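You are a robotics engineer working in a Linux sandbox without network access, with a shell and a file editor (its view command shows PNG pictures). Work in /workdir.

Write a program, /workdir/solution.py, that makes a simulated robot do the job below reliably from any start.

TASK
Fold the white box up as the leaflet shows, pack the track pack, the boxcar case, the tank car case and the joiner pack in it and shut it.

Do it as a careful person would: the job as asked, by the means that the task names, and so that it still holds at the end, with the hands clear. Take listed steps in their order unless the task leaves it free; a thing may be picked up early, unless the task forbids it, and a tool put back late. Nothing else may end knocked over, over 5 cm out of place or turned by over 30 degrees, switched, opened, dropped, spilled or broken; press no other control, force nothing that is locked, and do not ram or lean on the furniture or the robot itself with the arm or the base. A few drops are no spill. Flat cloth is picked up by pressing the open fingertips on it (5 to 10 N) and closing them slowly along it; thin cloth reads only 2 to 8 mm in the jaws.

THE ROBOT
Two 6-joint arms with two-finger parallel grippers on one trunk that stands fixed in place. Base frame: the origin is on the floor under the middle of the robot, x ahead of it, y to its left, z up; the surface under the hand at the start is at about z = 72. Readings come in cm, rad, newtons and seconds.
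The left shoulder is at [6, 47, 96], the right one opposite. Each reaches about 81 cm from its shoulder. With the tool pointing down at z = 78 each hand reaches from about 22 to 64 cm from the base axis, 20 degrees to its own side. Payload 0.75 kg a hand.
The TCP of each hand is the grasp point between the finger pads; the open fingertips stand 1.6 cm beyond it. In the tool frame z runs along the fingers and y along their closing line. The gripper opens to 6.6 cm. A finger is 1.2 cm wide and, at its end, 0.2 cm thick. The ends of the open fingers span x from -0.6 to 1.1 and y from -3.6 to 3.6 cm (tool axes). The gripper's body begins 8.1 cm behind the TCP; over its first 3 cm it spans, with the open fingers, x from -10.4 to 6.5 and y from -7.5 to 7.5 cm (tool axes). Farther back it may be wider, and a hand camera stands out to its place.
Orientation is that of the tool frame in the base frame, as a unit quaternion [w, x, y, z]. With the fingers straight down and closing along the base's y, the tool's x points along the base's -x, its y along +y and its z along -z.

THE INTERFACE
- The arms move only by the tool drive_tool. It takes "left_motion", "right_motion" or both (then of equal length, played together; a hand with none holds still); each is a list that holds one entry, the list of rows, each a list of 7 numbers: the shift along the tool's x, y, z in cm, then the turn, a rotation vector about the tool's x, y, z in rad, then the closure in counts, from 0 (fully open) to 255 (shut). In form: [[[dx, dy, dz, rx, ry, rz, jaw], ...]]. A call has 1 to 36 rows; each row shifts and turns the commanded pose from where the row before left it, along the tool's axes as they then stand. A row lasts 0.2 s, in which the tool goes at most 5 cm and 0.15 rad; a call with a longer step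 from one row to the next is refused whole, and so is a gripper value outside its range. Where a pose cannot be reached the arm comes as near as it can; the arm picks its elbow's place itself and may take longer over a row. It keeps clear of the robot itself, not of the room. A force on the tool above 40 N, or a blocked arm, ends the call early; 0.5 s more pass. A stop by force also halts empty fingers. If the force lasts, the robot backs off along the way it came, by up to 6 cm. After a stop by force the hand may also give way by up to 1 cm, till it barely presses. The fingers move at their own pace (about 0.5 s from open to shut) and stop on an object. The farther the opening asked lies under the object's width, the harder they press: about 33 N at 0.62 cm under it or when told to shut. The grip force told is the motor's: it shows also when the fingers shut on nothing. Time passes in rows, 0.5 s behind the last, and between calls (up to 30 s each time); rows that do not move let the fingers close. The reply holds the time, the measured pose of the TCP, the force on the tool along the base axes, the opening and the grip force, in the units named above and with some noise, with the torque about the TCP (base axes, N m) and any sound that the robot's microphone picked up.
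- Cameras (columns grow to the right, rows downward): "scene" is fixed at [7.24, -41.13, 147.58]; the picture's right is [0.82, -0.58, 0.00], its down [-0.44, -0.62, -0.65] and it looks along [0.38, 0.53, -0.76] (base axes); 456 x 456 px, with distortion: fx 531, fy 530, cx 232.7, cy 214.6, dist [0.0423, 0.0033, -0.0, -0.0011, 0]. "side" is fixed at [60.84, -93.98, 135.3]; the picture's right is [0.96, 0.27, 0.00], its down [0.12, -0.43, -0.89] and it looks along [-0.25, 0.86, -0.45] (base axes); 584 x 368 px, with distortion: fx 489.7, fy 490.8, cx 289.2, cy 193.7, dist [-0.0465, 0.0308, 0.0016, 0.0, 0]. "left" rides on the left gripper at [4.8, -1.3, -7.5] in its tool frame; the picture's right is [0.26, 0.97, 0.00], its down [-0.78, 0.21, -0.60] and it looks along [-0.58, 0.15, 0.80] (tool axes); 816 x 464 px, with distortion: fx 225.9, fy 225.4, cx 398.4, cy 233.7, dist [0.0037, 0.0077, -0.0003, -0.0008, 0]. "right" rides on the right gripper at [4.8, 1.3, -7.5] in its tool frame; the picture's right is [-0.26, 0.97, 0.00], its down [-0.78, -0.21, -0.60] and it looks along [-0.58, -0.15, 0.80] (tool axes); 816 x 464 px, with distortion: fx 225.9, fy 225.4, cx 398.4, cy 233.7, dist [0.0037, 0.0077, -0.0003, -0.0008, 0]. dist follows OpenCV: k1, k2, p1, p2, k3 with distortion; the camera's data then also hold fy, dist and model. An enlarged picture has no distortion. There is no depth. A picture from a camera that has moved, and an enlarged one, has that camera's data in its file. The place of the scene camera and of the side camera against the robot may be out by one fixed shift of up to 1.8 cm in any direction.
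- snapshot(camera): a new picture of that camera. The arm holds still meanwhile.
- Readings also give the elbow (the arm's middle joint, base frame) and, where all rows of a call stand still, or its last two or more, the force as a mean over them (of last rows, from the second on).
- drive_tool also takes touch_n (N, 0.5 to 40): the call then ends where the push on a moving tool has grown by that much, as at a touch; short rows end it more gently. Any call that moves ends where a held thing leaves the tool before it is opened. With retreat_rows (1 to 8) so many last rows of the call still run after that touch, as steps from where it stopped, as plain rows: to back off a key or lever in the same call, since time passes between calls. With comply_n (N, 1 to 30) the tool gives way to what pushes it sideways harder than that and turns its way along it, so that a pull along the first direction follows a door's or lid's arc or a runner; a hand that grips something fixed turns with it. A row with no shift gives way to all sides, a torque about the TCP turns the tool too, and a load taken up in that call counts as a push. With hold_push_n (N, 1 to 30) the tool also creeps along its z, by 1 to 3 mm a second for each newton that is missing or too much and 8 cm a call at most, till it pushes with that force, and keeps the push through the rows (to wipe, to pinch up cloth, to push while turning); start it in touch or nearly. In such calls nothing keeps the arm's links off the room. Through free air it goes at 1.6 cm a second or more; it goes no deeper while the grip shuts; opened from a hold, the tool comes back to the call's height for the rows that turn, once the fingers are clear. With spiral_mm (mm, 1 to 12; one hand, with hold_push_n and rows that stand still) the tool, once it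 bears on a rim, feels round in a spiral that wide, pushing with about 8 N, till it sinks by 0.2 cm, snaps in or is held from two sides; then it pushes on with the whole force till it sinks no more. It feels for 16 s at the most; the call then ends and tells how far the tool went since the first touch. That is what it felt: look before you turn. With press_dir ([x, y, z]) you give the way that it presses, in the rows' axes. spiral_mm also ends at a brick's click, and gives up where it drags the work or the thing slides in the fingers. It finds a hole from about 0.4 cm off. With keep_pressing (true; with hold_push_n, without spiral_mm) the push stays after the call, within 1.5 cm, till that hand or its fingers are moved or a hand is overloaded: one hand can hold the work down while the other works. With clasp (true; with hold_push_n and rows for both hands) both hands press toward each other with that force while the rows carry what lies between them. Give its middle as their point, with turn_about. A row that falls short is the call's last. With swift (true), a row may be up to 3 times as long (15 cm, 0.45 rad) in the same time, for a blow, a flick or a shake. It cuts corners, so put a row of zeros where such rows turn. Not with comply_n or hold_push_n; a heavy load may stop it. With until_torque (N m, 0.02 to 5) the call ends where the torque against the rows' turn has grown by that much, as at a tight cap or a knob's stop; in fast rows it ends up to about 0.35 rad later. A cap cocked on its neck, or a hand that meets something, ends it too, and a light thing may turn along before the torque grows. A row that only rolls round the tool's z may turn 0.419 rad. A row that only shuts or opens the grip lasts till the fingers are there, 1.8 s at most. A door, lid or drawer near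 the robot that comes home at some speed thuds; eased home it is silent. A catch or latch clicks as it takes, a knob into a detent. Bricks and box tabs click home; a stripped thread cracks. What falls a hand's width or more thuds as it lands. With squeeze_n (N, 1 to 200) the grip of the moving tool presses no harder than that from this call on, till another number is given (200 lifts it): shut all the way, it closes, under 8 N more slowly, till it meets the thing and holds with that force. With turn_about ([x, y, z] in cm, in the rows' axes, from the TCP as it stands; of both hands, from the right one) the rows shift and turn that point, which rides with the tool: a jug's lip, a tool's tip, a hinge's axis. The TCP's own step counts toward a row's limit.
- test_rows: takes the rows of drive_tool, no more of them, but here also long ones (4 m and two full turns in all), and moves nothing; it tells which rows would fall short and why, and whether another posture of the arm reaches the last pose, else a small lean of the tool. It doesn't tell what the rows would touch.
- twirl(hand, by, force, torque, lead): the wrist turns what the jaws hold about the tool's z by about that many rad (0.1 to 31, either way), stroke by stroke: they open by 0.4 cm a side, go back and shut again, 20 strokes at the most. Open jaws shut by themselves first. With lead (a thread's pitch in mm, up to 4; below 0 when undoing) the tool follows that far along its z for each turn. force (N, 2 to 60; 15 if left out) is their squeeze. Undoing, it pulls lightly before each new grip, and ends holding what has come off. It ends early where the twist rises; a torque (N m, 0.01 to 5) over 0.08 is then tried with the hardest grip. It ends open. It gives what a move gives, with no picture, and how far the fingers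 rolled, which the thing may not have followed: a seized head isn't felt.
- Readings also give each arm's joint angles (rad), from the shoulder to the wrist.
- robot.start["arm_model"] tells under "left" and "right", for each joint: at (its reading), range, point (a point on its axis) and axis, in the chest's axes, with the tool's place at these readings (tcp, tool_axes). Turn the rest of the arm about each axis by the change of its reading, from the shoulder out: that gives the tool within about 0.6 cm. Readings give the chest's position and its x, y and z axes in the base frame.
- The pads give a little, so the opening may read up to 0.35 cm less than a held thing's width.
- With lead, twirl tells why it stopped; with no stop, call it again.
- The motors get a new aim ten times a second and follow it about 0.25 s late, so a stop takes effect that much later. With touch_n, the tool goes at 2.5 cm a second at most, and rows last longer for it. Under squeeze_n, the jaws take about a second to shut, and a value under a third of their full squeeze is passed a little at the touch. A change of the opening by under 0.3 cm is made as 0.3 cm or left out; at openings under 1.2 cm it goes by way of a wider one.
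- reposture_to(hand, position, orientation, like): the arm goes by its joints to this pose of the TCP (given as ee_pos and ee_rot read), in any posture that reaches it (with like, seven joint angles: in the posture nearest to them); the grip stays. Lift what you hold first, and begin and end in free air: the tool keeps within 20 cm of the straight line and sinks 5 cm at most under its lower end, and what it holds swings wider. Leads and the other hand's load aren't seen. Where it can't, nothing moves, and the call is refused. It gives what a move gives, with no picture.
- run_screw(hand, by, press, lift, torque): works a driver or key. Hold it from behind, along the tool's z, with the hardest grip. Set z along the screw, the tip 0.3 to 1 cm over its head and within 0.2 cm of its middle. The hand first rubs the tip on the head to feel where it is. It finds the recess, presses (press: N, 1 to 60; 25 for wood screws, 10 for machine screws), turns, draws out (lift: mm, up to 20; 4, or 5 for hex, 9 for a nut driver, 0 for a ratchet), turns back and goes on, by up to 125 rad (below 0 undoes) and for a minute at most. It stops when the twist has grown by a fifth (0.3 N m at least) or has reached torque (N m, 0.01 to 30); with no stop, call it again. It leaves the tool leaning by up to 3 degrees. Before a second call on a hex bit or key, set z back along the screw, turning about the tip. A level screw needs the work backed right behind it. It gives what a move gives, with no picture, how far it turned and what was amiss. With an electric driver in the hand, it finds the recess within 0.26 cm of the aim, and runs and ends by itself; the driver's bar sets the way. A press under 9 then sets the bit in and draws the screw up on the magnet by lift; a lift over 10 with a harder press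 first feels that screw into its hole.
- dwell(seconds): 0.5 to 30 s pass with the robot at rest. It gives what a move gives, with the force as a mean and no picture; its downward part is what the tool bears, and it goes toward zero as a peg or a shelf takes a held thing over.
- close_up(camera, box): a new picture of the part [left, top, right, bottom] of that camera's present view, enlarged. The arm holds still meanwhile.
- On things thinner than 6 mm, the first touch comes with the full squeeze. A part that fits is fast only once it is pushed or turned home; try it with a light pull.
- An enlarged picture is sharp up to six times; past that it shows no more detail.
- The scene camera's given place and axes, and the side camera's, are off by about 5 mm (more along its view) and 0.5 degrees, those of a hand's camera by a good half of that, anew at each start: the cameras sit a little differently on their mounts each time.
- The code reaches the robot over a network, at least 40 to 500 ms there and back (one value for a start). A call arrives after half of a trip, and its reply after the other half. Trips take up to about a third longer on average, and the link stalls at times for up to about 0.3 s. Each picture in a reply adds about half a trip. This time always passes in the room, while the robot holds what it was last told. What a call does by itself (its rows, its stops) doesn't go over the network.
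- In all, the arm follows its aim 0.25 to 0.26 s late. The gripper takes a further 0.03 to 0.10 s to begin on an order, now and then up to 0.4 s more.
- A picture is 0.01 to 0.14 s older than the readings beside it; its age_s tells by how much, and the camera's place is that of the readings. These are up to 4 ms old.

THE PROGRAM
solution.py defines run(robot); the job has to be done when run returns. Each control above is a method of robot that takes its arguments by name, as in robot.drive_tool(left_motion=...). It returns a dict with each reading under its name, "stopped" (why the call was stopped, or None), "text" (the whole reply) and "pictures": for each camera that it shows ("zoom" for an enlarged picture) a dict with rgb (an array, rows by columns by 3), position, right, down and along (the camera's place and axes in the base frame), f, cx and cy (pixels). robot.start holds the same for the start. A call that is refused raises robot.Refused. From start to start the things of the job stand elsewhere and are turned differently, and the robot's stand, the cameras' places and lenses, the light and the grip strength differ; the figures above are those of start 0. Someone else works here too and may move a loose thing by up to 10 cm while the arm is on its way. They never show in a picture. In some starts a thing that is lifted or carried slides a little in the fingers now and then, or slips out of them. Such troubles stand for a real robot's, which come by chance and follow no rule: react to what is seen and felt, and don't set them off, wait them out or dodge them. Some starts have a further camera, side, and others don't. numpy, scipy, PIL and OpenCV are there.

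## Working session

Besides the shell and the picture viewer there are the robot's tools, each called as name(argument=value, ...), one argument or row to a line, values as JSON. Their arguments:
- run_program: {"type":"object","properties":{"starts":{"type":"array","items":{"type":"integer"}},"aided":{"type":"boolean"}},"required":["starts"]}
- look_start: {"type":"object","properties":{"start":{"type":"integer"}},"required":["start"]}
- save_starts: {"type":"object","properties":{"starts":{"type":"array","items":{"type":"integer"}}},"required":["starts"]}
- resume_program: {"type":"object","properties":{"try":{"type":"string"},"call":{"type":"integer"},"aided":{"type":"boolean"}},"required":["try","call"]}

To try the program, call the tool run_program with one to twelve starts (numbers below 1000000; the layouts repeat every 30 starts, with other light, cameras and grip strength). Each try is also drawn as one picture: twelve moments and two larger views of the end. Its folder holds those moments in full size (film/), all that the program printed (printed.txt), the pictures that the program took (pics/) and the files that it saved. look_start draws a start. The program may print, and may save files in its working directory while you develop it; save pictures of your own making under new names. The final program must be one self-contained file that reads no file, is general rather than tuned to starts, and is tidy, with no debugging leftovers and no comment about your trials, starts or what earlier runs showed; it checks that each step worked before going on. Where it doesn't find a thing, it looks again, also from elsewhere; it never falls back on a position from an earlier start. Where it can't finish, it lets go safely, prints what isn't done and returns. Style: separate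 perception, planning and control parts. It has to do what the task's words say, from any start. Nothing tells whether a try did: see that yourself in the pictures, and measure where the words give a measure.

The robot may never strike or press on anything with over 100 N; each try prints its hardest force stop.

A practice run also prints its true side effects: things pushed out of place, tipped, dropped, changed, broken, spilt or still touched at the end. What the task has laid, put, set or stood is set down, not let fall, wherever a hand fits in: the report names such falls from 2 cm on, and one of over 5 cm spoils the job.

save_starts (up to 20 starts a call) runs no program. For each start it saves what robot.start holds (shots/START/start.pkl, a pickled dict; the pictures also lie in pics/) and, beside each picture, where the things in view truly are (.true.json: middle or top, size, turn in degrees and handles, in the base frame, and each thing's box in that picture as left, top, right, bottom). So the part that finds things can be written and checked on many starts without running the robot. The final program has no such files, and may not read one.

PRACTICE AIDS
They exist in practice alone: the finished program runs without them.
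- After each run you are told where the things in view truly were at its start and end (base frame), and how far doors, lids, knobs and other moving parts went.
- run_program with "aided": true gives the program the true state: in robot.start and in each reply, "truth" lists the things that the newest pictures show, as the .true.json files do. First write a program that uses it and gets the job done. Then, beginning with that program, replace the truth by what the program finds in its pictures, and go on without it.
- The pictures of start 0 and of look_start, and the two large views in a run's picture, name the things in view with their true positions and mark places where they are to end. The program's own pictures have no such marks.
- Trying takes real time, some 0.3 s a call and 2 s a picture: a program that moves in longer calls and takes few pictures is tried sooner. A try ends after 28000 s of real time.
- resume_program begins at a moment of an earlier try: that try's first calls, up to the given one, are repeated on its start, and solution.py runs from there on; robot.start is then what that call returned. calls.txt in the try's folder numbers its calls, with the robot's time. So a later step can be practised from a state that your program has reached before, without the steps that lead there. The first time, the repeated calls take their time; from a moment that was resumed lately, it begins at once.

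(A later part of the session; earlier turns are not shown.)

```bash
cd /workdir; ls dev dev/f tools; wc -l dev/f/*.py; diff <(cat dev/f_069/*.py) <(cat dev/f/*.py)
```

```text
dev:
a1.py
a10.py
a11.py
a12.py
a13.py
a14.py
a15.py
a2.py
a3.py
a4.py
a5.py
a6.py
a7.py
a8.py
a9.py
box0.py
cal61.pkl
cal_0.pkl
cal_11.pkl
cal_14.pkl
cal_20.pkl
cal_24.pkl
cal_29.pkl
cal_6.pkl
cal_8.pkl
cap.py
e1.py
e10.py
e11.py
e12.py
e13.py
e14.py
e15.py
e16.py
e17.py
e18.py
e19.py
e2.py
e20.py
e21.py
e22.py
e23.py
e24.py
e25.py
e26.py
e27.py
e28.py
e29.py
e3.py
e30.py
e31.py
e32.py
e33.py
e34.py
e35.py
e36.py
e37.py
e38.py
e4.py
e5.py
e6.py
e7.py
e8.py
e9.py
err15.pkl
err6.pkl
f
f_063
f_064
f_066
f_067
f_068
f_069
fit0.py
hook.py
hy.py
k3.py
kin0.py
lib0.py
lib1.py
lib2.py
m3.py
mk.sh
mk2.sh
model15.py
p3.py
p3_run060.py
rooms.pkl
rooms2.pkl
s1.py
s70.py
s71.py
solution_069.py
v1.py
v10.py
v11.py
v12.py
v13.py
v14.py
v2.py
v3.py
v4.py
v5.py
v6.py
v7.py
v8.py
v9.py

dev/f:
a_geometry.py
b_perception.py
c_planning.py
d_control.py
e_job.py

tools:
ang.py
app.py
board.py
catches.py
creep.py
data.py
dump.py
ed.py
ev.py
ev2.py
gape.py
hinge.py
kick.py
laid.py
last.sh
lay.py
lay2.py
lay3.py
lay4.py
lay5.py
lifts.py
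mock.py
mont.py
obs.py
packev.py
packs.py
plan.py
ptrace.py
rd.py
resurvey.py
rooms.py
rooms2.py
rtrace.py
shots.py
sim.py
simend.py
simpack.py
smoke.py
spots.py
surv.py
top.py
trace.py
truth.py
   231 dev/f/a_geometry.py
   565 dev/f/b_perception.py
   734 dev/f/c_planning.py
   213 dev/f/d_control.py
   786 dev/f/e_job.py
  2529 total
1200c1200
<         gaps = [np.where((z < 5.8) & (x > 9), np.maximum(deck, 1), deck), self.wall - y,
---
>         gaps = [np.where(z < 5.8, np.maximum(deck, np.minimum(x - 8, 1)), deck), self.wall - y,
1330,1331c1330,1334
<     def site(self, box, needs, movers, wishes=(), near=None, staying=0.4):
<         """Where the box should be to meet the needs, and if it can the wishes too."""
---
>     def site(self, box, needs, movers, wishes=(), near=None, staying=0.4, cramped=False):
>         """Where the box should be to meet the needs, and if it can the wishes too.
> 
>         If no place will do, that is a trouble; with `cramped`, the box then stays where it is.
>         """
1337c1340
<         if ratings.max() <= 0:
---
>         if ratings.max() <= 0 and not cramped:
1888c1891,1892
<             place = self.room.site(self.box, needs, self.ways.movers(self.box), wishes, near, 0.1 if choosy else 0.4)
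---
>             place = self.room.site(self.box, needs, self.ways.movers(self.box), wishes, near, 0.1 if choosy else 0.4,
>                                    cramped=self.attempt >= 3)
```

```bash
cd /workdir; grep -n "class \|    def " dev/f/e_job.py dev/f/c_planning.py
```

```text
dev/f/e_job.py:6:class Bench:
dev/f/e_job.py:9:    def __init__(self, robot):
dev/f/e_job.py:17:    def other(self, arm):
dev/f/e_job.py:20:    def travel(self, arm, goal):
dev/f/e_job.py:26:    def park(self, arm):
dev/f/e_job.py:31:    def looks(self, arm, goals):
dev/f/e_job.py:38:    def first_looks(self):
dev/f/e_job.py:50:    def survey(self):
dev/f/e_job.py:76:    def map_room(self, views):
dev/f/e_job.py:87:    def spot(self, name, views, near=None):
dev/f/e_job.py:95:    def seek(self, names, views=()):
dev/f/e_job.py:111:    def expect(self, angles, *doubts):
dev/f/e_job.py:115:    def observe(self, arm):
dev/f/e_job.py:131:    def approach(self, arm, goal):
dev/f/e_job.py:142:    def arrange(self, *needs, wishes=(), near=None):
dev/f/e_job.py:156:    def shift(self, place):
dev/f/e_job.py:175:    def abut(self, way):
dev/f/e_job.py:183:    def drag(self, way, path):
dev/f/e_job.py:204:    def pinch(self, way):
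dev/f/e_job.py:211:    def withdraw(self):
dev/f/e_job.py:220:    def look_afresh(self):
dev/f/e_job.py:230:class Creasing(Bench):
dev/f/e_job.py:236:    def springback(angle):
dev/f/e_job.py:241:    def stance(way):
dev/f/e_job.py:246:    def catch(self, way, lean=-1.3):
dev/f/e_job.py:268:    def lift_edge(self, way):
dev/f/e_job.py:283:    def rock(self, way, rest, limit, hold, gap):
dev/f/e_job.py:289:        def lead(roll):
dev/f/e_job.py:294:        def span(roll):
dev/f/e_job.py:297:        def gripping(roll):
dev/f/e_job.py:321:    def unhand(self, way):
dev/f/e_job.py:330:    def raise_flap(self, name, least, limit, hold=0, then=()):
dev/f/e_job.py:357:class Folding(Creasing):
dev/f/e_job.py:360:    def twist(self, way, top):
dev/f/e_job.py:379:    def fold_ears(self):
dev/f/e_job.py:391:    def latch(self, way, box):
dev/f/e_job.py:405:    def latched(self):
dev/f/e_job.py:409:    def fold_front(self):
dev/f/e_job.py:442:class Packing(Bench):
dev/f/e_job.py:445:    def __init__(self, robot):
dev/f/e_job.py:450:    def displacement(self):
dev/f/e_job.py:455:    def shove(self, way, distance):
dev/f/e_job.py:471:    def make_room(self):
dev/f/e_job.py:484:    def restore_board(self):
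dev/f/e_job.py:496:    def berth(self, *needs, near=None):
dev/f/e_job.py:501:    def is_raised(self):
dev/f/e_job.py:505:    def raise_back(self):
dev/f/e_job.py:535:    def grasps(self, name):
dev/f/e_job.py:545:    def puts(self, name):
dev/f/e_job.py:552:    def sight(self, way):
dev/f/e_job.py:561:    def pick_up(self, way):
dev/f/e_job.py:574:    def holds(way):
dev/f/e_job.py:577:    def bring(self, way, put):
dev/f/e_job.py:581:        def go(*goals):
dev/f/e_job.py:592:    def set_down(arm, put):
dev/f/e_job.py:600:    def carry(self, way, end):
dev/f/e_job.py:615:    def stow(self, way):
dev/f/e_job.py:621:    def options(self, name):
dev/f/e_job.py:633:    def advance(self, names):
dev/f/e_job.py:649:    def correct(self):
dev/f/e_job.py:661:    def fill(self):
dev/f/e_job.py:683:class Shutting(Bench):
dev/f/e_job.py:686:    def lower_lid(self, way, box):
dev/f/e_job.py:703:    def tuck_in(self, way, box):
dev/f/e_job.py:718:    def is_shut(self):
dev/f/e_job.py:721:    def shut(self):
dev/f/e_job.py:743:class Job(Folding, Packing, Shutting):
dev/f/e_job.py:744:    def agenda(self):
dev/f/e_job.py:760:    def achieve(self, name, step):
dev/f/e_job.py:773:    def work(self):
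dev/f/c_planning.py:46:class Way:
dev/f/c_planning.py:51:    def __init__(self, **choices):
dev/f/c_planning.py:55:    def all(cls, **choices):
dev/f/c_planning.py:59:class Drag(Way):
dev/f/c_planning.py:62:    def pose(self, box, z=0.1):
dev/f/c_planning.py:65:    def poses(self, box):
dev/f/c_planning.py:69:class Push(Way):
dev/f/c_planning.py:73:    def cost(self):
dev/f/c_planning.py:77:    def inward(self):
dev/f/c_planning.py:80:    def pose(self, depth=0.0, z=0.0):
dev/f/c_planning.py:87:    def depth(self):
dev/f/c_planning.py:91:    def reaches(self):
dev/f/c_planning.py:95:class Pinch(Way):
dev/f/c_planning.py:99:    def cost(self):
dev/f/c_planning.py:102:    def pose(self, box, z=3.3, roll=0.0):
dev/f/c_planning.py:107:    def poses(self, box):
dev/f/c_planning.py:111:class Straddle(Way):
dev/f/c_planning.py:115:    def cost(self):
dev/f/c_planning.py:118:    def aim(self, box):
dev/f/c_planning.py:126:    def tool(self, roll):
dev/f/c_planning.py:129:    def pose(self, inside, roll, span, z=0.0):
dev/f/c_planning.py:134:    def release(self, inside, roll, span):
dev/f/c_planning.py:139:    def poses(self, box):
dev/f/c_planning.py:146:class Pin(Way):
dev/f/c_planning.py:150:    def cost(self):
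dev/f/c_planning.py:153:    def pose(self, box):
dev/f/c_planning.py:157:    def poses(self, box):
dev/f/c_planning.py:161:class Twist(Way):
dev/f/c_planning.py:165:    def cost(self):
dev/f/c_planning.py:170:    def name(self):
dev/f/c_planning.py:173:    def pose(self, box, angle, z=3.3):
dev/f/c_planning.py:177:    def poses(self, box):
dev/f/c_planning.py:182:class Curl(Way):
dev/f/c_planning.py:198:    def cost(self):
dev/f/c_planning.py:202:    def pose(self, box, key):
dev/f/c_planning.py:207:    def jaws(self, box, w, z):
dev/f/c_planning.py:210:    def poses(self, box):
dev/f/c_planning.py:219:class Lid(Way):
dev/f/c_planning.py:223:    def push(box, wall, lid):
dev/f/c_planning.py:227:    def behind(self, box):
dev/f/c_planning.py:233:class Scoop(Lid):
dev/f/c_planning.py:239:    def cost(self):
dev/f/c_planning.py:242:    def clamp(self, box, pitch=0.0, z=2.8):
dev/f/c_planning.py:246:    def poses(self, box):
dev/f/c_planning.py:252:class Shut(Lid):
dev/f/c_planning.py:259:    def cost(self):
dev/f/c_planning.py:262:    def stop(self, box, v=-8.7, z=3.6):
dev/f/c_planning.py:266:    def hinge(box, gape=26):
dev/f/c_planning.py:272:    def astride(self, box, lean, w):
dev/f/c_planning.py:277:    def vee(self, box, gape, tuck, wall=86.3):
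dev/f/c_planning.py:284:    def press(self, box, lean, w, sink=0.0):
dev/f/c_planning.py:289:    def poses(self, box):
dev/f/c_planning.py:297:class Stow(Way):
dev/f/c_planning.py:306:    def width(self):
dev/f/c_planning.py:310:    def cost(self):
dev/f/c_planning.py:314:    def fits(self):
dev/f/c_planning.py:319:    def take(self, z=0.0, pack=None):
dev/f/c_planning.py:325:    def put(self, box):
dev/f/c_planning.py:328:    def laid(self, box):
dev/f/c_planning.py:331:    def load(self):
dev/f/c_planning.py:336:    def winding(self, box):
dev/f/c_planning.py:341:    def reaches(self):
dev/f/c_planning.py:344:    def poses(self, box):
dev/f/c_planning.py:387:class Room:
dev/f/c_planning.py:390:    def __init__(self, edge, wall, leaflet):
dev/f/c_planning.py:393:    def packed(self):
dev/f/c_planning.py:396:    def unpacked(self):
dev/f/c_planning.py:399:    def gaps(self, points, ignore=()):
dev/f/c_planning.py:410:    def ease(self, arm, p, R, w, ignore=()):
dev/f/c_planning.py:420:    def rate(self, way, places, paths, ignore=()):
dev/f/c_planning.py:434:    def fitness(self, way, box, places=None):
dev/f/c_planning.py:439:    def holding(self, box):
dev/f/c_planning.py:446:    def access(self, way, moves=np.zeros((1, 3))):
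dev/f/c_planning.py:453:    def finger_room(self, way, box):
dev/f/c_planning.py:462:    def relaying(self, grasps, stows):
dev/f/c_planning.py:483:    def push(self, ways, direction, point):
dev/f/c_planning.py:492:    def ample(self, needs, box):
dev/f/c_planning.py:499:    def best(self, ways, box, places=None):
dev/f/c_planning.py:502:    def choose(self, ways, box):
dev/f/c_planning.py:508:    def space(self, box, places):
dev/f/c_planning.py:514:    def standing(self, needs, box):
dev/f/c_planning.py:518:    def prospects(self, box, needs, movers, places):
dev/f/c_planning.py:534:    def site(self, box, needs, movers, wishes=(), near=None, staying=0.4, cramped=False):
dev/f/c_planning.py:567:    def above(p, R, height, inward):
dev/f/c_planning.py:575:    def clearance(stops):
dev/f/c_planning.py:595:class Lookouts:
dev/f/c_planning.py:598:    def __init__(self, arm, room):
dev/f/c_planning.py:609:    def sights(self, points, sample):
dev/f/c_planning.py:618:    def seconds(self, q):
dev/f/c_planning.py:622:    def pick(self, merit, box, taken):
dev/f/c_planning.py:629:    def goals(self, picks):
dev/f/c_planning.py:632:    def varied(self, box, sample, count):
dev/f/c_planning.py:646:    def telling(self, box, names, sample, taken, earlier):
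dev/f/c_planning.py:670:    def over(self, points, box, sample, taken, count):
dev/f/c_planning.py:685:class Repertoire:
dev/f/c_planning.py:688:    def __init__(self, left, right):
dev/f/c_planning.py:691:    def movers(self, box):
dev/f/c_planning.py:699:    def straddles(self, name):
dev/f/c_planning.py:703:    def twists(self, side, end):
dev/f/c_planning.py:708:    def curls(self, first, pinches=None):
dev/f/c_planning.py:712:    def scoops(self):
dev/f/c_planning.py:715:    def shuts(self):
dev/f/c_planning.py:719:    def pushes(arms, board, distance):
dev/f/c_planning.py:723:    def stows(self, name, pack, spot):
dev/f/c_planning.py:727:    def puts(self, name, pack, spot):
dev/f/c_planning.py:730:    def loading(self):
```

```bash
cd /workdir; sed -n 295,566p dev/f/c_planning.py; sed -n 683,734p dev/f/c_planning.py
```

```text
class Stow(Way):
    """A pack is taken from above, to be set down at a spot (u, v) in the box, turned by `spin`.

    The fingers lean along the pack by `lean`. For more reach, they are tilted across it by `roll`.
    """

    DEPTH, CARRY = 0.8, 11.0

    @property
    def width(self):
        return self.pack.size[1 if self.spin else 0]

    @property
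    def cost(self):
        scrapes = self.lean * self.flip > 30 or self.width * sind(abs(self.roll)) > 1.5
        return abs(self.lean) / 100 + abs(self.roll) / 12 + 0.4 * (self.arm.name == 'left') + 9 * scrapes

    def fits(self):
        """Whether the pack comes to lie as planned, and the fingers clear the front and the back of the box."""
        swept = abs(self.spot[1] - np.sign(self.lean) * (4.5 * sind(abs(self.lean)) + 2) / cosd(self.lean))
        return self.spin == PLAN[self.name][2] and abs(self.lean) <= 30 and abs(self.roll) <= 15 and swept <= 7.6

    def take(self, z=0.0, pack=None):
        (x, y, yaw), base = (pack or self.pack).place, (pack or self.pack).base
        R = turn(Z, yaw - self.spin + self.half) @ turn(Y, self.roll) @ turn(X, self.lean) @ tool(self.flip * X)
        play = 1.0 if base == FLOOR else 2.2
        return dict(p=np.array([x, y, base + self.DEPTH + z]), R=R, w=min(OPEN, self.width + play))

    def put(self, box):
        return dict(p=box.at(*self.spot, FLOOR + self.DEPTH), R=box.R @ turn(X, self.lean) @ tool(self.flip * X))

    def laid(self, box):
        return self.pack.at(box.at(*self.spot) + (box['yaw'] + self.spin) * Z, FLOOR)

    def load(self):
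        """Points around the held pack, in the tool's frame."""
        goal = self.take()
        return (self.pack.outline()[::4] * [1, 1, 0] + (self.pack.base - 1.5) * Z - goal['p']) @ goal['R']

    def winding(self, box):
        """How far the wrist has to roll between taking the pack and setting it down."""
        take, put = (self.arm.kin.inverse(goal['p'], goal['R']) for goal in (self.take(), self.put(box)))
        return np.nan_to_num(abs(take[5] - put[5]))

    def reaches(self):
        return [self.take(z) for z in (0, 3, 6, self.CARRY)]

    def poses(self, box):
        return [(self.arm, [dict(lifted(self.put(box), z), w=self.width + 0.6) for z in (self.CARRY, 5, 0)])]


def footprint(pack, box):
    """The middle and the half size of the upright rectangle round a pack, in the box's frame."""
    points = box.local(pack.outline())[:, :2]
    return (points.max(0) + points.min(0)) / 2, np.ptp(points, axis=0) / 2


def leeway(middle, half):
    """How far such a rectangle keeps from where the wings, the tuck flap and the back ears need room."""
    return (np.array([8.2, 7.7]) - half - np.abs(middle - [0, 0.3])).min(-1)


def planned(name):
    """The rectangle that a pack is meant to take up."""
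    *middle, spin = PLAN[name]
    return np.array(middle), PACKS[name].size[[1, 0] if spin else [0, 1]] / 2


def stray(name, pack, box):
    """How far a pack's rectangle differs from the planned one."""
    return np.abs(np.subtract(footprint(pack, box), planned(name))).sum()


def layout(packed, box):
    """Spots for the packs that are not in the box yet, near to the planned ones, and the least gap that they leave."""
    names = [name for name in PACKS if name not in packed]
    middles, halves = np.array([planned(name) for name in names]).reshape(-1, 2, 2).swapaxes(0, 1)
    spots, chance = middles, np.random.default_rng(0)
    for spread in 5, 3, 1.5, 0.8, 0.4, 0.2, 0.1:
        tries = np.r_[[spots], spots + spread * chance.normal(size=(20000, *spots.shape))]
        others, gaps = [footprint(pack, box) for pack in packed.values()], [np.full(len(tries), EASY)]
        for middle, half in zip(np.swapaxes(tries, 0, 1), halves):
            gaps += [leeway(middle, half), *((np.abs(middle - m) - half - h).max(-1) for m, h in others)]
            others.append((middle, half))
        strain = np.maximum(1.1 - np.array(gaps), 0)
        best = np.argmin((strain ** 2).sum(0) + 0.02 * np.linalg.norm(tries - middles, axis=2).sum(1))
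        spots = tries[best]
    return dict(zip(names, spots)), np.array(gaps)[:, best].min()


class Room:
    """What stands around the work: table edge, wall, leaflet, board, packs and the robot's own deck."""

    def __init__(self, edge, wall, leaflet):
        self.edge, self.wall, self.leaflet, self.slabs = edge, wall, Box(*leaflet), {}

    def packed(self):
        return {name: slab for name, slab in self.slabs.items() if slab.base == FLOOR}

    def unpacked(self):
        return [name for name in PACKS if name not in self.packed()]

    def gaps(self, points, ignore=()):
        """Roughly how far each point is from the nearest of these things, but for the packs in the box."""
        x, y, z = np.moveaxis(points, -1, 0)
        a, b, _ = np.moveaxis(self.leaflet.local(points), -1, 0)
        deck = np.maximum(x - 18, z - 11.7)
        gaps = [np.where(z < 5.8, np.maximum(deck, np.minimum(x - 8, 1)), deck), self.wall - y,
                np.maximum(np.maximum(0.45 * z - 0.9 * a, np.abs(b) - 21), z - 26.5)]
        gaps += [np.maximum(slab.outside(points), 2 * (z - slab.top))
                 for name, slab in self.slabs.items() if name not in ignore and slab.base != FLOOR]
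        return np.min(gaps, 0)

    def ease(self, arm, p, R, w, ignore=()):
        """How much room an arm has in each of a stack of poses (cm, or 0.1 rad at its joints), and its joints."""
        q = arm.kin.inverse(p, R)
        ease = np.minimum(np.minimum(10 * arm.kin.margin(q), 1.3 * arm.kin.slack(q)), EASY)
        fine = ease > -0.5
        points = p[fine][:, None] + hand_points(w) @ np.swapaxes(R[fine], 1, 2)
        footing = np.where(points[..., 2] < 0.5, points[..., 0] - self.edge, EASY)
        ease[fine] = np.minimum(ease[fine], np.minimum(self.gaps(points, ignore), footing).min(1, initial=EASY))
        return ease, q

    def rate(self, way, places, paths, ignore=()):
        """How well a way would do with the frame of its paths at each of these places."""
        ratings = np.full(len(places), EASY if way.cost < EASY else -1)
        spins = Rotation.from_euler('z', places[:, 2:], degrees=True).as_matrix()
        for arm, goals in paths:
            last = np.full((len(places), 6), np.nan)
            for goal in goals:
                live = np.flatnonzero(ratings > -0.5)
                p = spins[live] @ goal['p'] + places[live] * [1, 1, 0]
                ease, q = self.ease(arm, p, spins[live] @ goal['R'], goal['w'], ignore)
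                ratings[live] = np.minimum(ratings[live], np.where((np.abs(q - last[live]) > 2.3).any(1), -1, ease))
                last[live] = q
        return np.minimum(np.where(ratings > 0, ratings * (1 - way.cost / EASY), ratings - way.cost), way.limit)

    def fitness(self, way, box, places=None):
        """How well a way would do with the box at each of these places, or where it is."""
        ratings = self.rate(way, box.place[None] if places is None else places, way.poses(box.moved((0, 0, 0))))
        return ratings[0] if places is None else ratings

    def holding(self, box):
        """This room with the open box among the things that stand in it."""
        room = copy.copy(self)
        room.slabs = {**self.slabs, 'box': Slab((18.6, 17.2, 5.3), place=box.place),
                      'lid': Slab((18, 18, 17), place=box.at(0, 19) + box['yaw'] * Z)}
        return room

    def access(self, way, moves=np.zeros((1, 3))):
        """How well a way can get at its pack, after each of these shifts and turns of it."""
        middle = way.pack.place * [1, 1, 0]
        goals = [{**goal, 'p': goal['p'] - middle} for goal in way.reaches()]
        ignore = self.slabs if way.pack.base == FLOOR else ['board', way.name]
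        return self.rate(way, middle + moves, [(way.arm, goals)], ignore)

    def finger_room(self, way, box):
        """How far the open fingers keep from the walls and from the other packs, as they take a pack in the box."""
        goal = way.take()
        points = goal['p'] + hand_points(goal['w']) @ goal['R'].T
        points = points[points[:, 2] < 5.3]
        gaps = [pack.outside(points[points[:, 2] < pack.top]).min()
                for name, pack in self.packed().items() if name != way.name]
        return min([leeway(box.local(points)[:, :2], 0).min() + 0.6, *gaps])

    def relaying(self, grasps, stows):
        """How well a pack can be laid elsewhere for one of the stows to take it, by which grasp, and the pack there."""
        name, pack = grasps[0].name, grasps[0].pack
        places = grid(np.arange(22, 64, 1.5), np.arange(-24, 26, 1.5), [0])
        places = around(pack.place[2] * Z, (0, 0, 180), (1, 1, 22.5))[:, None] + places
        places = places.reshape(-1, 3)
        rims = placed(pack.rim()[::3], places) * [1, 1, 0]
        beside = self.slabs['board'].outside(rims)
        on_board, corner = beside.max(1) < -0.8, (self.edge + 2, self.slabs['board'].outline()[:, 1].min())
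        on_table = (beside.min(1) > 1.5) & (rims[..., :2] > corner).all((1, 2))
        fine = np.flatnonzero((on_board | on_table) & (self.gaps(rims, [name, 'board']).min(1) > 2))
        moves = places[fine] - pack.place
        gains = np.max([self.access(stow, moves) for stow in stows], 0).clip(max=1.5)
        gains -= np.linalg.norm(moves[:, :2], axis=1) / 40
        fine, gains = fine[gains > 0], gains[gains > 0]
        if not len(fine):
            return 0.0, None, None
        merit = np.minimum(gains, [self.access(grasp, places[fine] - pack.place) for grasp in grasps])
        way, best = np.unravel_index((merit + 0.1 * gains).argmax(), merit.shape)
        return merit[way, best], grasps[way], pack.at(places[fine[best]], BOARD.top * on_board[fine[best]])

    def push(self, ways, direction, point):
        """Of the ways to push the board, an easy one in about this direction and near to this point."""
        ways = [way for way in ways if way.inward @ unit(direction) > 0.5]
        merits = [min(1, self.rate(way, np.zeros((1, 3)), [(way.arm, way.reaches())], ['board', *PACKS])[0])
                  * (way.inward @ direction) / np.linalg.norm(way.pose()['p'] - point + 4 * Z) for way in ways]
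        if max(merits) < 0:
            raise Trouble('no hand can reach the board')
        return ways[np.argmax(merits)]

    def ample(self, needs, box):
        """Whether there is a place for the box that meets the needs with ease."""
        places = PLACES[self.space(box, PLACES) > 0.8]
        for ways in needs:
            places = places[self.best(ways, box, places) > 1.1] if len(places) else places
        return len(places) > 0

    def best(self, ways, box, places=None):
        return np.max([self.fitness(way, box, places) for way in ways], 0)

    def choose(self, ways, box):
        ratings = [self.fitness(way, box) for way in ways]
        if max(ratings, default=-1) < 0:
            raise Trouble('no hand can reach the work')
        return ways[np.argmax(ratings)]

    def space(self, box, places):
        """How much room the box itself has at each place."""
        points = border(box.moved((0, 0, 0)))[::3]
        gaps = piecewise(lambda some: self.gaps(placed(points, some)).min(1), places)
        return np.minimum(gaps, places[:, 0] - self.edge - 4)

    def standing(self, needs, box):
        """How well the needs (each a list of ways to choose from) are met with the box where it is."""
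        return min(self.space(box, box.place[None])[0] + 1, *(self.best(ways, box) for ways in needs))

    def prospects(self, box, needs, movers, places):
        """Those of the places that meet the needs, and how well, counting the move to each of them."""
        if isinstance(movers[0], Drag):
            places = np.unique(places * [1, 1, 0] + box['yaw'] * Z, axis=0)
        ratings = self.space(box, places) + 1
        for ways in needs:
            ratings = np.minimum(ratings, self.best(ways, box, places))
            places, ratings = places[ratings > 0], ratings[ratings > 0]
            if not len(places):
                return places, ratings
        reaches = [np.minimum(self.fitness(way, box), self.fitness(way, box, places)) for way in movers]
        cramp = max(0, 1.5 - self.space(box, box.place[None])[0])
        spaces = [self.space(box, places + (box.place - places) * t) + cramp * t + 0.4 * (t > 0)
                  for t in (0, 0.2, 0.4, 0.55, 0.7, 0.8, 0.9)]
        return places, np.min([ratings, 2 * np.max(reaches, 0), *spaces], 0)

    def site(self, box, needs, movers, wishes=(), near=None, staying=0.4, cramped=False):
        """Where the box should be to meet the needs, and if it can the wishes too.

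        If no place will do, that is a trouble; with `cramped`, the box then stays where it is.
        """
        places, ratings = self.prospects(box, needs, movers, PLACES)
        if len(places) and ratings.max() < 1.5:
            finer = [around(place, (1, 1.5, 2.5), (0.5, 0.5, 2.5)) for place in places[np.argsort(-ratings)[:6]]]
            places, ratings = self.prospects(box, needs, movers, np.concatenate([places, *finer]))
        places, ratings = np.r_[[box.place], places], np.r_[self.standing(needs, box), ratings]
        if ratings.max() <= 0 and not cramped:
            raise Trouble('there is no room for the next step')
        distances = np.linalg.norm((places - (box.place if near is None else near)) * [1, 1, 0.3], axis=1)
        merit = np.minimum(ratings, 2) - distances / 40
        merit[0] += staying * min(1, 1.5 * ratings[0])
        for wish in filter(None, wishes):
            merit += 0.4 * (ratings > 1.2) * (self.best(wish, box, places) > FAIR)
        return places[np.argmax(np.where(ratings > 0, merit, -np.inf))]


def overhead(hands, box, gap):
    """Whether each of a stack of hands (as points) keeps `gap` above whatever of the box is near it."""
    tall = border(box)[::3]
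    tall = tall[tall[:, 2] > hands[..., 2].min() - gap]
    near = np.linalg.norm(hands[..., None, :2] - tall[:, :2], axis=-1) < 7
    return ~(near & (hands[..., None, 2] < tall[:, 2] + gap)).any((1, 2))


def route(room, box, arm, goal, other, load=()):
    """Goals that lead a hand up, across by its joints and down to the goal, clear of the room, box and other hand."""
    w, middle = goal.get('w', arm.w), np.array([35, 28 if arm.name == 'left' else -24])
    shape = np.array([*hand_points(max(w, arm.w)), *load])



class Repertoire:
    """All the ways to choose from, step by step."""

    def __init__(self, left, right):
        self.left, self.right, self.arms = left, right, (left, right)

    def movers(self, box):
        sides = [side for side, name in ((1, 'right side'), (-1, 'left side')) if box[name] > 70]
        if not sides:
            return Drag.all(arm=self.arms, spin=(0, 90, 180, 270))
        if box['back wall'] + box['lid'] > 70:
            return Pinch.all(arm=self.arms, side=sides, v=[-4], lean=(25, 40), flip=(1, -1))
        return Pinch.all(arm=self.arms, side=sides, v=(-4, 4), lean=(0, -25, 25), flip=(1, -1))

    def straddles(self, name):
        span = 5 if name == 'lid flap' else 3
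        return Straddle.all(arm=self.arms, name=[name], along=(0, -span, span), flip=(1, -1))

    def twists(self, side, end):
        bearings = (45, 70) if side > 0 else (60, 85, 110, 130)
        pins = Pin.all(arm=[self.right], side=[side], toward=bearings, tilt=(20, 35, 48))
        return Twist.all(arm=[self.left], side=[side], end=[end], flip=(1, -1), pin=pins)

    def curls(self, first, pinches=None):
        pinches = pinches or Pinch.all(arm=[self.left], side=[1], v=(3, 5), lean=[0], flip=(1, -1))
        return Curl.all(arm=[self.right], first=[first], pinch=pinches, tilt=(22,) if first else (22, 30))

    def scoops(self):
        return Scoop.all(left=[self.left], right=[self.right], tilt=(25, 35))

    def shuts(self):
        return Shut.all(left=[self.left], right=[self.right], tilt=(0, 12, 24))

    @staticmethod
    def pushes(arms, board, distance):
        return Push.all(arm=arms, board=[board], distance=[distance], edge=(0, 90, 180, 270),
                        along=np.linspace(-1, 1, 9), tilt=(0, 10, 20), flip=(1, -1))

    def stows(self, name, pack, spot):
        return Stow.all(arm=self.arms, name=[name], pack=[pack], spot=[spot], spin={PLAN[name][2], 90}, flip=(1, -1),
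                        half=(0, 180), lean=(0, 15, -15, 30, -30, 45, -45, 52, -52), roll=(0, 8, -8, 15, -15, 22, -22))

    def puts(self, name, pack, spot):
        return [way for way in self.stows(name, pack, spot) if not way.roll and way.fits()]

    def loading(self):
        """What is needed of the place where the box is packed and then shut."""
        return [self.shuts(), *(self.puts(name, pack, PLAN[name][:2])[::2] for name, pack in PACKS.items())]
```

```bash
cd /workdir; sed -n 440,786p dev/f/e_job.py
```

```text
class Packing(Bench):
    """Raises the back wall, and lays the packs side by side into the open box."""

    def __init__(self, robot):
        super().__init__(robot)
        self.tries, self.spots = collections.Counter(), {name: spot[:2] for name, spot in PLAN.items()}
        self.home = None

    def displacement(self):
        """How far the board is from where it was at first, counting a turn by the way that its ends go."""
        *shift, spin = self.room.slabs['board'].place - self.home
        return np.hypot(*shift) + 0.15 * abs((spin + 90) % 180 - 90)

    def shove(self, way, distance):
        """Pushes the board along the table, and looks where it has got to."""
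        arm = way.arm
        self.park(self.other(arm))
        self.abut(way)
        arm.go(dict(F=-4 * Z))
        for depth in steps(0, way.distance, 0.8):
            arm.go(way.pose(depth), STILL, step=0.5)
            arm.bear(1, 8)
            if way.depth() > distance - 0.4:
                break
        back = way.depth() - 0.7
        arm.go(way.pose(back), dict(F=0 * Z), way.pose(back, 6))
        self.observe(arm)
        self.seek(['board'])

    def make_room(self):
        """Pushes the board a little away, if the right hand could hardly reach over it to shut the lid."""
        board = self.room.slabs['board']
        self.home = board.place if self.home is None else self.home
        distance = 3.7 - self.displacement()
        if self.attempt > 2 or distance < 1.5 or self.room.ample(self.ways.loading(), self.box.but(UPRIGHT)):
            return
        ways = self.ways.pushes([self.left], board, distance + 1.2)
        self.shove(self.room.push(ways, -Y, board.place * [1, 1, 0] - 2 * X), distance)
        self.seek(PACKS)
        if self.displacement() < 2:
            raise Trouble('the board did not give way')

    def restore_board(self):
        """Pushes the board part of the way back, if the work has taken it far from where it was at first."""
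        self.seek(['board'])
        for _ in range(3):
            board = self.room.slabs['board']
            way_back = (self.home - board.place) * [1, 1, 0]
            if np.linalg.norm(way_back) < 4.3:
                return
            ways = self.ways.pushes(self.arms, board, 3.5)
            self.shove(self.room.holding(self.box).push(ways, way_back, board.place * [1, 1, 0]), 2.3)
        raise Trouble('the board does not go back')

    def berth(self, *needs, near=None):
        """Moves the empty box, if need be, to where it can be packed and shut, and these needs are met too."""
        wishes = [list(filter(Stow.fits, self.grasps(name))) for name in PACKS if name in self.room.slabs]
        return self.arrange(*needs, *self.ways.loading(), wishes=wishes, near=near)

    def is_raised(self):
        """Whether the lid stands steeply enough not to weigh the empty box over."""
        return self.box['back wall'] + self.box['lid'] > 41 - 2 * self.attempt

    def raise_back(self):
        """Bends the back wall up, and the lid a little. The wall stays half open for the packing."""
        if self.is_raised():
            return
        scoops, (left, right) = self.ways.scoops(), self.arms
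        way = self.arrange(scoops) if self.attempt else self.berth(scoops, near=self.box.place)
        self.park(left)
        self.approach(right, dict(way.clamp(self.box, z=7.5), w=2.5))
        box = self.box
        right.settle()
        right.go(way.clamp(box), step=1)
        right.settle()
        right.go(dict(w=0), STILL, squeeze_n=200)
        self.travel(left, way.behind(box))
        left.settle()
        right.go(way.clamp(box, way.PITCH), STILL, STILL, swing=0.05)
        left.go(dict(p=box.at(0, 26.5, 4.5)), step=1.5)
        self.expect({'back wall': 37, 'lid': 11}, {'back wall': (0, 70), 'lid': (-5, 35)})
        self.rig.play(*[{left: way.push(box, wall, 0), right: way.clamp(box, way.PITCH * share)}
                        for wall, share in ((20, 1), (30, 1), (40, 0.5), (50, 0))], step=1.5)
        rise = [way.push(box, min(90, angle), max(0, angle - 90)) for angle in steps(50, 120, 5)]
        left.go(*rise, step=1.5)
        self.rig.wait(10)
        left.go(*rise[::-1], *[way.push(box, wall, 0) for wall in steps(55, 20, 5)], way.behind(box), step=1.5)
        right.let_go(6)
        self.park(right)
        self.observe(left)
        if not self.is_raised():
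            raise Trouble('the back wall does not stay up')

    def grasps(self, name):
        """Of the ways to stow a pack that can take it from where it lies, the easiest one for each grasp."""
        ways, room = self.ways.stows(name, self.room.slabs[name], self.spots[name]), self.room.holding(self.box)
        for way in ways:
            way.limit = room.access(way)[0]
            if way.pack.base == FLOOR:
                way.limit = min(way.limit, 3 * room.finger_room(way, self.box))
        ways.sort(key=lambda way: way.limit)
        return list({(way.arm, way.spin, way.lean, way.flip): way for way in ways if way.limit > 0.05}.values())

    def puts(self, name):
        """The ways in which a pack is easy to set down in the box, wherever it lies."""
        ways = self.ways.puts(name, self.room.slabs[name], self.spots[name])
        for way in ways:
            way.limit = self.room.fitness(way, self.box)
        return [way for way in ways if way.limit > 0]

    def sight(self, way):
        """Takes a pack's place from the hand that is about to take it."""
        before = way.pack.place
        if not self.spot(way.name, [way.arm.look()], before):
            raise Trouble(f'the {way.name} is no longer where it was')
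        way.pack = self.room.slabs[way.name]
        if np.abs((way.pack.place - before) * [1, 1, 0.15]).max() > 1.5:
            raise Trouble(f'the {way.name} has moved')

    def pick_up(self, way):
        arm = way.arm
        self.park(self.other(arm))
        self.travel(arm, way.take(6))
        self.sight(way)
        arm.go(way.take(2.7), STILL, step=1.2)
        arm.settle()
        self.sight(way)
        arm.go(way.take(2.4), way.take(0.3), STILL, step=1.2)
        arm.settle()
        arm.go(way.take(), dict(w=0), STILL, STILL, squeeze_n=22)

    @staticmethod
    def holds(way):
        return np.abs(way.arm.width + 0.15 - way.pack.size).min() < 0.5

    def bring(self, way, put):
        """Carries the pack in the jaws up, across and down to a little above where it is to go."""
        arm, goal = way.arm, dict(lifted(put, way.CARRY), w=0)

        def go(*goals):
            if not self.holds(way):
                raise Trouble(f'the {way.name} is not in the jaws')
            arm.go(*goals, STILL, step=2.5)

        go(dict(p=np.r_[arm.p[:2], way.CARRY + 1]))
        go(*route(self.room, self.box, arm, goal, self.other(arm).hand(), way.load()))
        go(dict(p=put['p'] + 7 * Z))
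        arm.settle()

    @staticmethod
    def set_down(arm, put):
        arm.go(dict(p=put['p'] + 0.6 * Z), STILL, step=1.2)
        arm.settle()
        arm.go(dict(p=put['p'] - 0.1 * Z), STILL, step=0.4)
        arm.go(*[dict(w=arm.width + play) for play in (0, 0.35, 0.7)], STILL, squeeze_n=5)
        clear = backed(put, 3)['p']
        arm.go(dict(p=clear), dict(p=clear + 6 * Z), STILL, step=2, squeeze_n=22)

    def carry(self, way, end):
        """Takes a pack and sets it down to lie as `end`. After any trouble on the way, it is put back."""
        arm, put = way.arm, way.put(self.box) if end.base == FLOOR else way.take(0, end)
        self.pick_up(way)
        try:
            arm.go(dict(p=arm.p + 1.5 * Z), STILL)
            self.bring(way, put)
            self.set_down(arm, put)
        except Trouble:
            if arm.w == 0 and self.holds(way):
                self.bring(way, way.take())
                self.set_down(arm, way.take())
            raise
        self.room.slabs[way.name] = end

    def stow(self, way):
        self.carry(way, way.laid(self.box))
        view = way.arm.look()
        self.observe(way.arm)
        self.views.append(view)

    def options(self, name):
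        """The ways to get on with a pack, straight into the box or first to a better place: kind, rating and deed."""
        grasps = self.grasps(name)
        ratings = {way: self.room.fitness(way, self.box) * (1 - way.winding(self.box) / 15)
                   for way in grasps if way.fits()}
        if ratings:
            way = max(ratings, key=ratings.get)
            yield 'stow', ratings[way], functools.partial(self.stow, way)
        if grasps and self.room.slabs[name].base != FLOOR and (puts := self.puts(name)):
            rating, *move = self.room.holding(self.box).relaying(grasps, puts)
            yield 'relay', 0.55 * rating, functools.partial(self.carry, *move)

    def advance(self, names):
        """Gets on with the first of these packs that has a fair option, or else with the best. Tells if it could."""
        merit, choice = 0, None
        for name in names:
            for kind, rating, deed in self.options(name):
                if (rating := rating * 0.75 ** self.tries[name, kind]) > merit:
                    merit, choice = rating, (name, kind, deed)
                if merit > 0.65:
                    break
            if merit > 0.2:
                break
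        if choice:
            self.tries[choice[:2]] += 1
            choice[2]()
        return bool(choice)

    def correct(self):
        """Lays a pack anew that is in the way of the lid or of the packs still to come. Tells if there was one."""
        packed = self.room.packed()
        cramped = layout(packed, self.box)[1] < 0.5
        for name in sorted(packed, key=lambda name: -stray(name, packed[name], self.box)):
            amiss = leeway(*footprint(packed[name], self.box)) < (0.7 if self.room.unpacked() else 0.0)
            if (amiss or cramped and stray(name, packed[name], self.box) > 0.8) and self.tries[name, 'stow'] < 4:
                self.spots = layout({other: pack for other, pack in packed.items() if other != name}, self.box)[0]
                if self.advance([name]):
                    return True
        return False

    def fill(self):
        """Stows pack after pack, till all of them are seen to lie in the box, at a place where it can be shut."""
        if not self.room.packed():
            self.berth()
        for _ in range(20):
            self.seek(list(self.room.packed()), self.views)
            self.seek(self.room.unpacked())
            if self.correct():
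                continue
            self.spots, gap = layout(self.room.packed(), self.box)
            if not self.spots:
                seen = self.box
                self.arrange(self.ways.shuts())
                if self.box is seen:
                    return
            elif gap < 0:
                raise Trouble('there is no room left in the box')
            elif not self.advance(list(self.spots)):
                raise Trouble('no hand can reach the packs')
        raise Trouble('the packs do not get into place')


class Shutting(Bench):
    """Shuts the lid, with its wings and its tuck flap inside."""

    def lower_lid(self, way, box):
        left = self.left
        self.travel(left, way.behind(box))
        left.settle()
        walls = [np.clip(box['back wall'] - 12, 12.5, 20), *steps(20, 90, 5)]
        left.go(*[way.push(box, wall, 0) for wall in walls], STILL, step=1.5)
        left.go(*[way.push(box, 90, lid) for lid in steps(0, 48, 4)], STILL, step=1.5)
        left.go(*[way.push(box, 90, lid) for lid in steps(48, 74, 4)], STILL, step=1)
        left.go(way.astride(box, -8, 0), STILL, step=0.8)
        left.go(way.astride(box, -8, 6.55), STILL, step=0.4)
        left.go(way.astride(box, -20, 6.55), way.astride(box, -30, 6.55), STILL, swing=0.05)
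        left.settle(3)
        left.go(way.hinge(box), STILL, STILL, step=0.4)
        left.settle()
        if left.pose()[0][2] > left.p[2] + 1:
            raise Trouble('the fingers did not get astride the hinge')

    def tuck_in(self, way, box):
        left, right = self.arms
        touch = way.vee(box, 23, box['lid flap'])
        right.go(way.stop(box, -13, 5.5), way.stop(box, -14, 12.5), backed(touch, 4), backed(touch, 2), STILL, STILL)
        right.settle()
        right.go(touch, STILL, step=0.5)
        for gape, tuck in (23, 72), (23, 90), (22, 110), (16, 110), (11.5, 106):
            right.go(way.vee(box, gape, tuck), STILL, STILL, step=0.3)
            right.settle()
        right.go(way.press(box, 20, 4.6), way.press(box, 15, 6.5), STILL, step=0.5, swing=0.06)
        right.go(way.press(box, 15, 6.5, 2.2), dict(F=-5 * Z), STILL, STILL, step=0.4)
        self.rig.wait(10)
        left.go(dict(p=left.p - 5 * left.R[:, 2]), step=0.7)
        right.go(dict(F=0 * Z), dict(p=right.p + 3 * Z), step=0.4)

    def is_shut(self):
        return self.box['back wall'] + self.box['lid'] > 178

    def shut(self):
        if self.is_shut():
            return
        ways = self.ways.shuts()
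        way = self.room.choose(ways, self.box) if self.room.best(ways, self.box) > 0.1 else self.arrange(ways)
        self.park(self.left)
        self.approach(self.right, way.stop(self.box, -12.5, 7.5))
        box = self.box
        self.right.go(way.stop(box, -10.5, 4.5), STILL)
        self.right.settle()
        self.right.go(way.stop(box), step=0.7)
        self.right.settle()
        self.expect({'back wall': 60, 'lid': 40}, {'back wall': (30, 90), 'lid': (5, 100)})
        self.lower_lid(way, box)
        self.tuck_in(way, box)
        self.expect({'back wall': 88, 'lid': 93}, *self.doubts)
        self.park(self.right)
        self.observe(self.left)
        if not self.is_shut():
            raise Trouble('the lid does not stay shut')


class Job(Folding, Packing, Shutting):
    def agenda(self):
        flap = functools.partial(functools.partial, self.raise_flap)
        return {'find the box': self.survey,
                'make room': self.make_room,
                'raise the right side wall': flap('right side', 83, 152, 10, ['left side']),
                'raise the left side wall': flap('left side', 83, 152, 10),
                'fold the ears in': self.fold_ears,
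                'latch the front wall': self.fold_front,
                'fold the right wing': flap('right lid wing', 92, 165, 8, ['left lid wing', 'lid flap']),
                'fold the left wing': flap('left lid wing', 92, 165, 8, ['lid flap']),
                'fold the tuck flap': flap('lid flap', 42, 104),
                'raise the back wall': self.raise_back,
                'pack the box': self.fill,
                'shut the lid': self.shut,
                'put the board back': self.restore_board}

    def achieve(self, name, step):
        """Tries a step till it has worked, with a fresh look after any trouble. Tells if it has."""
        for attempt in range(9):
            self.attempt = attempt
            try:
                if attempt:
                    self.look_afresh()
                step()
                return True
            except (Trouble, ValueError) as trouble:
                print(f'Trying to {name}: {trouble}')
        return False

    def work(self):
        """Does the steps in their order and clears the hands. Gives the names of the steps that are left undone."""
        agenda = self.agenda()
        undone = list(itertools.dropwhile(lambda name: self.achieve(name, agenda[name]), agenda))
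        self.withdraw()
        for arm in self.arms if self.views else ():
            with contextlib.suppress(Trouble):
                self.park(arm)
        return undone


def run(robot):
    undone = Job(robot).work()
    print('Not done: ' + ', '.join(undone) if undone else 'The box is folded, packed and shut.')
```

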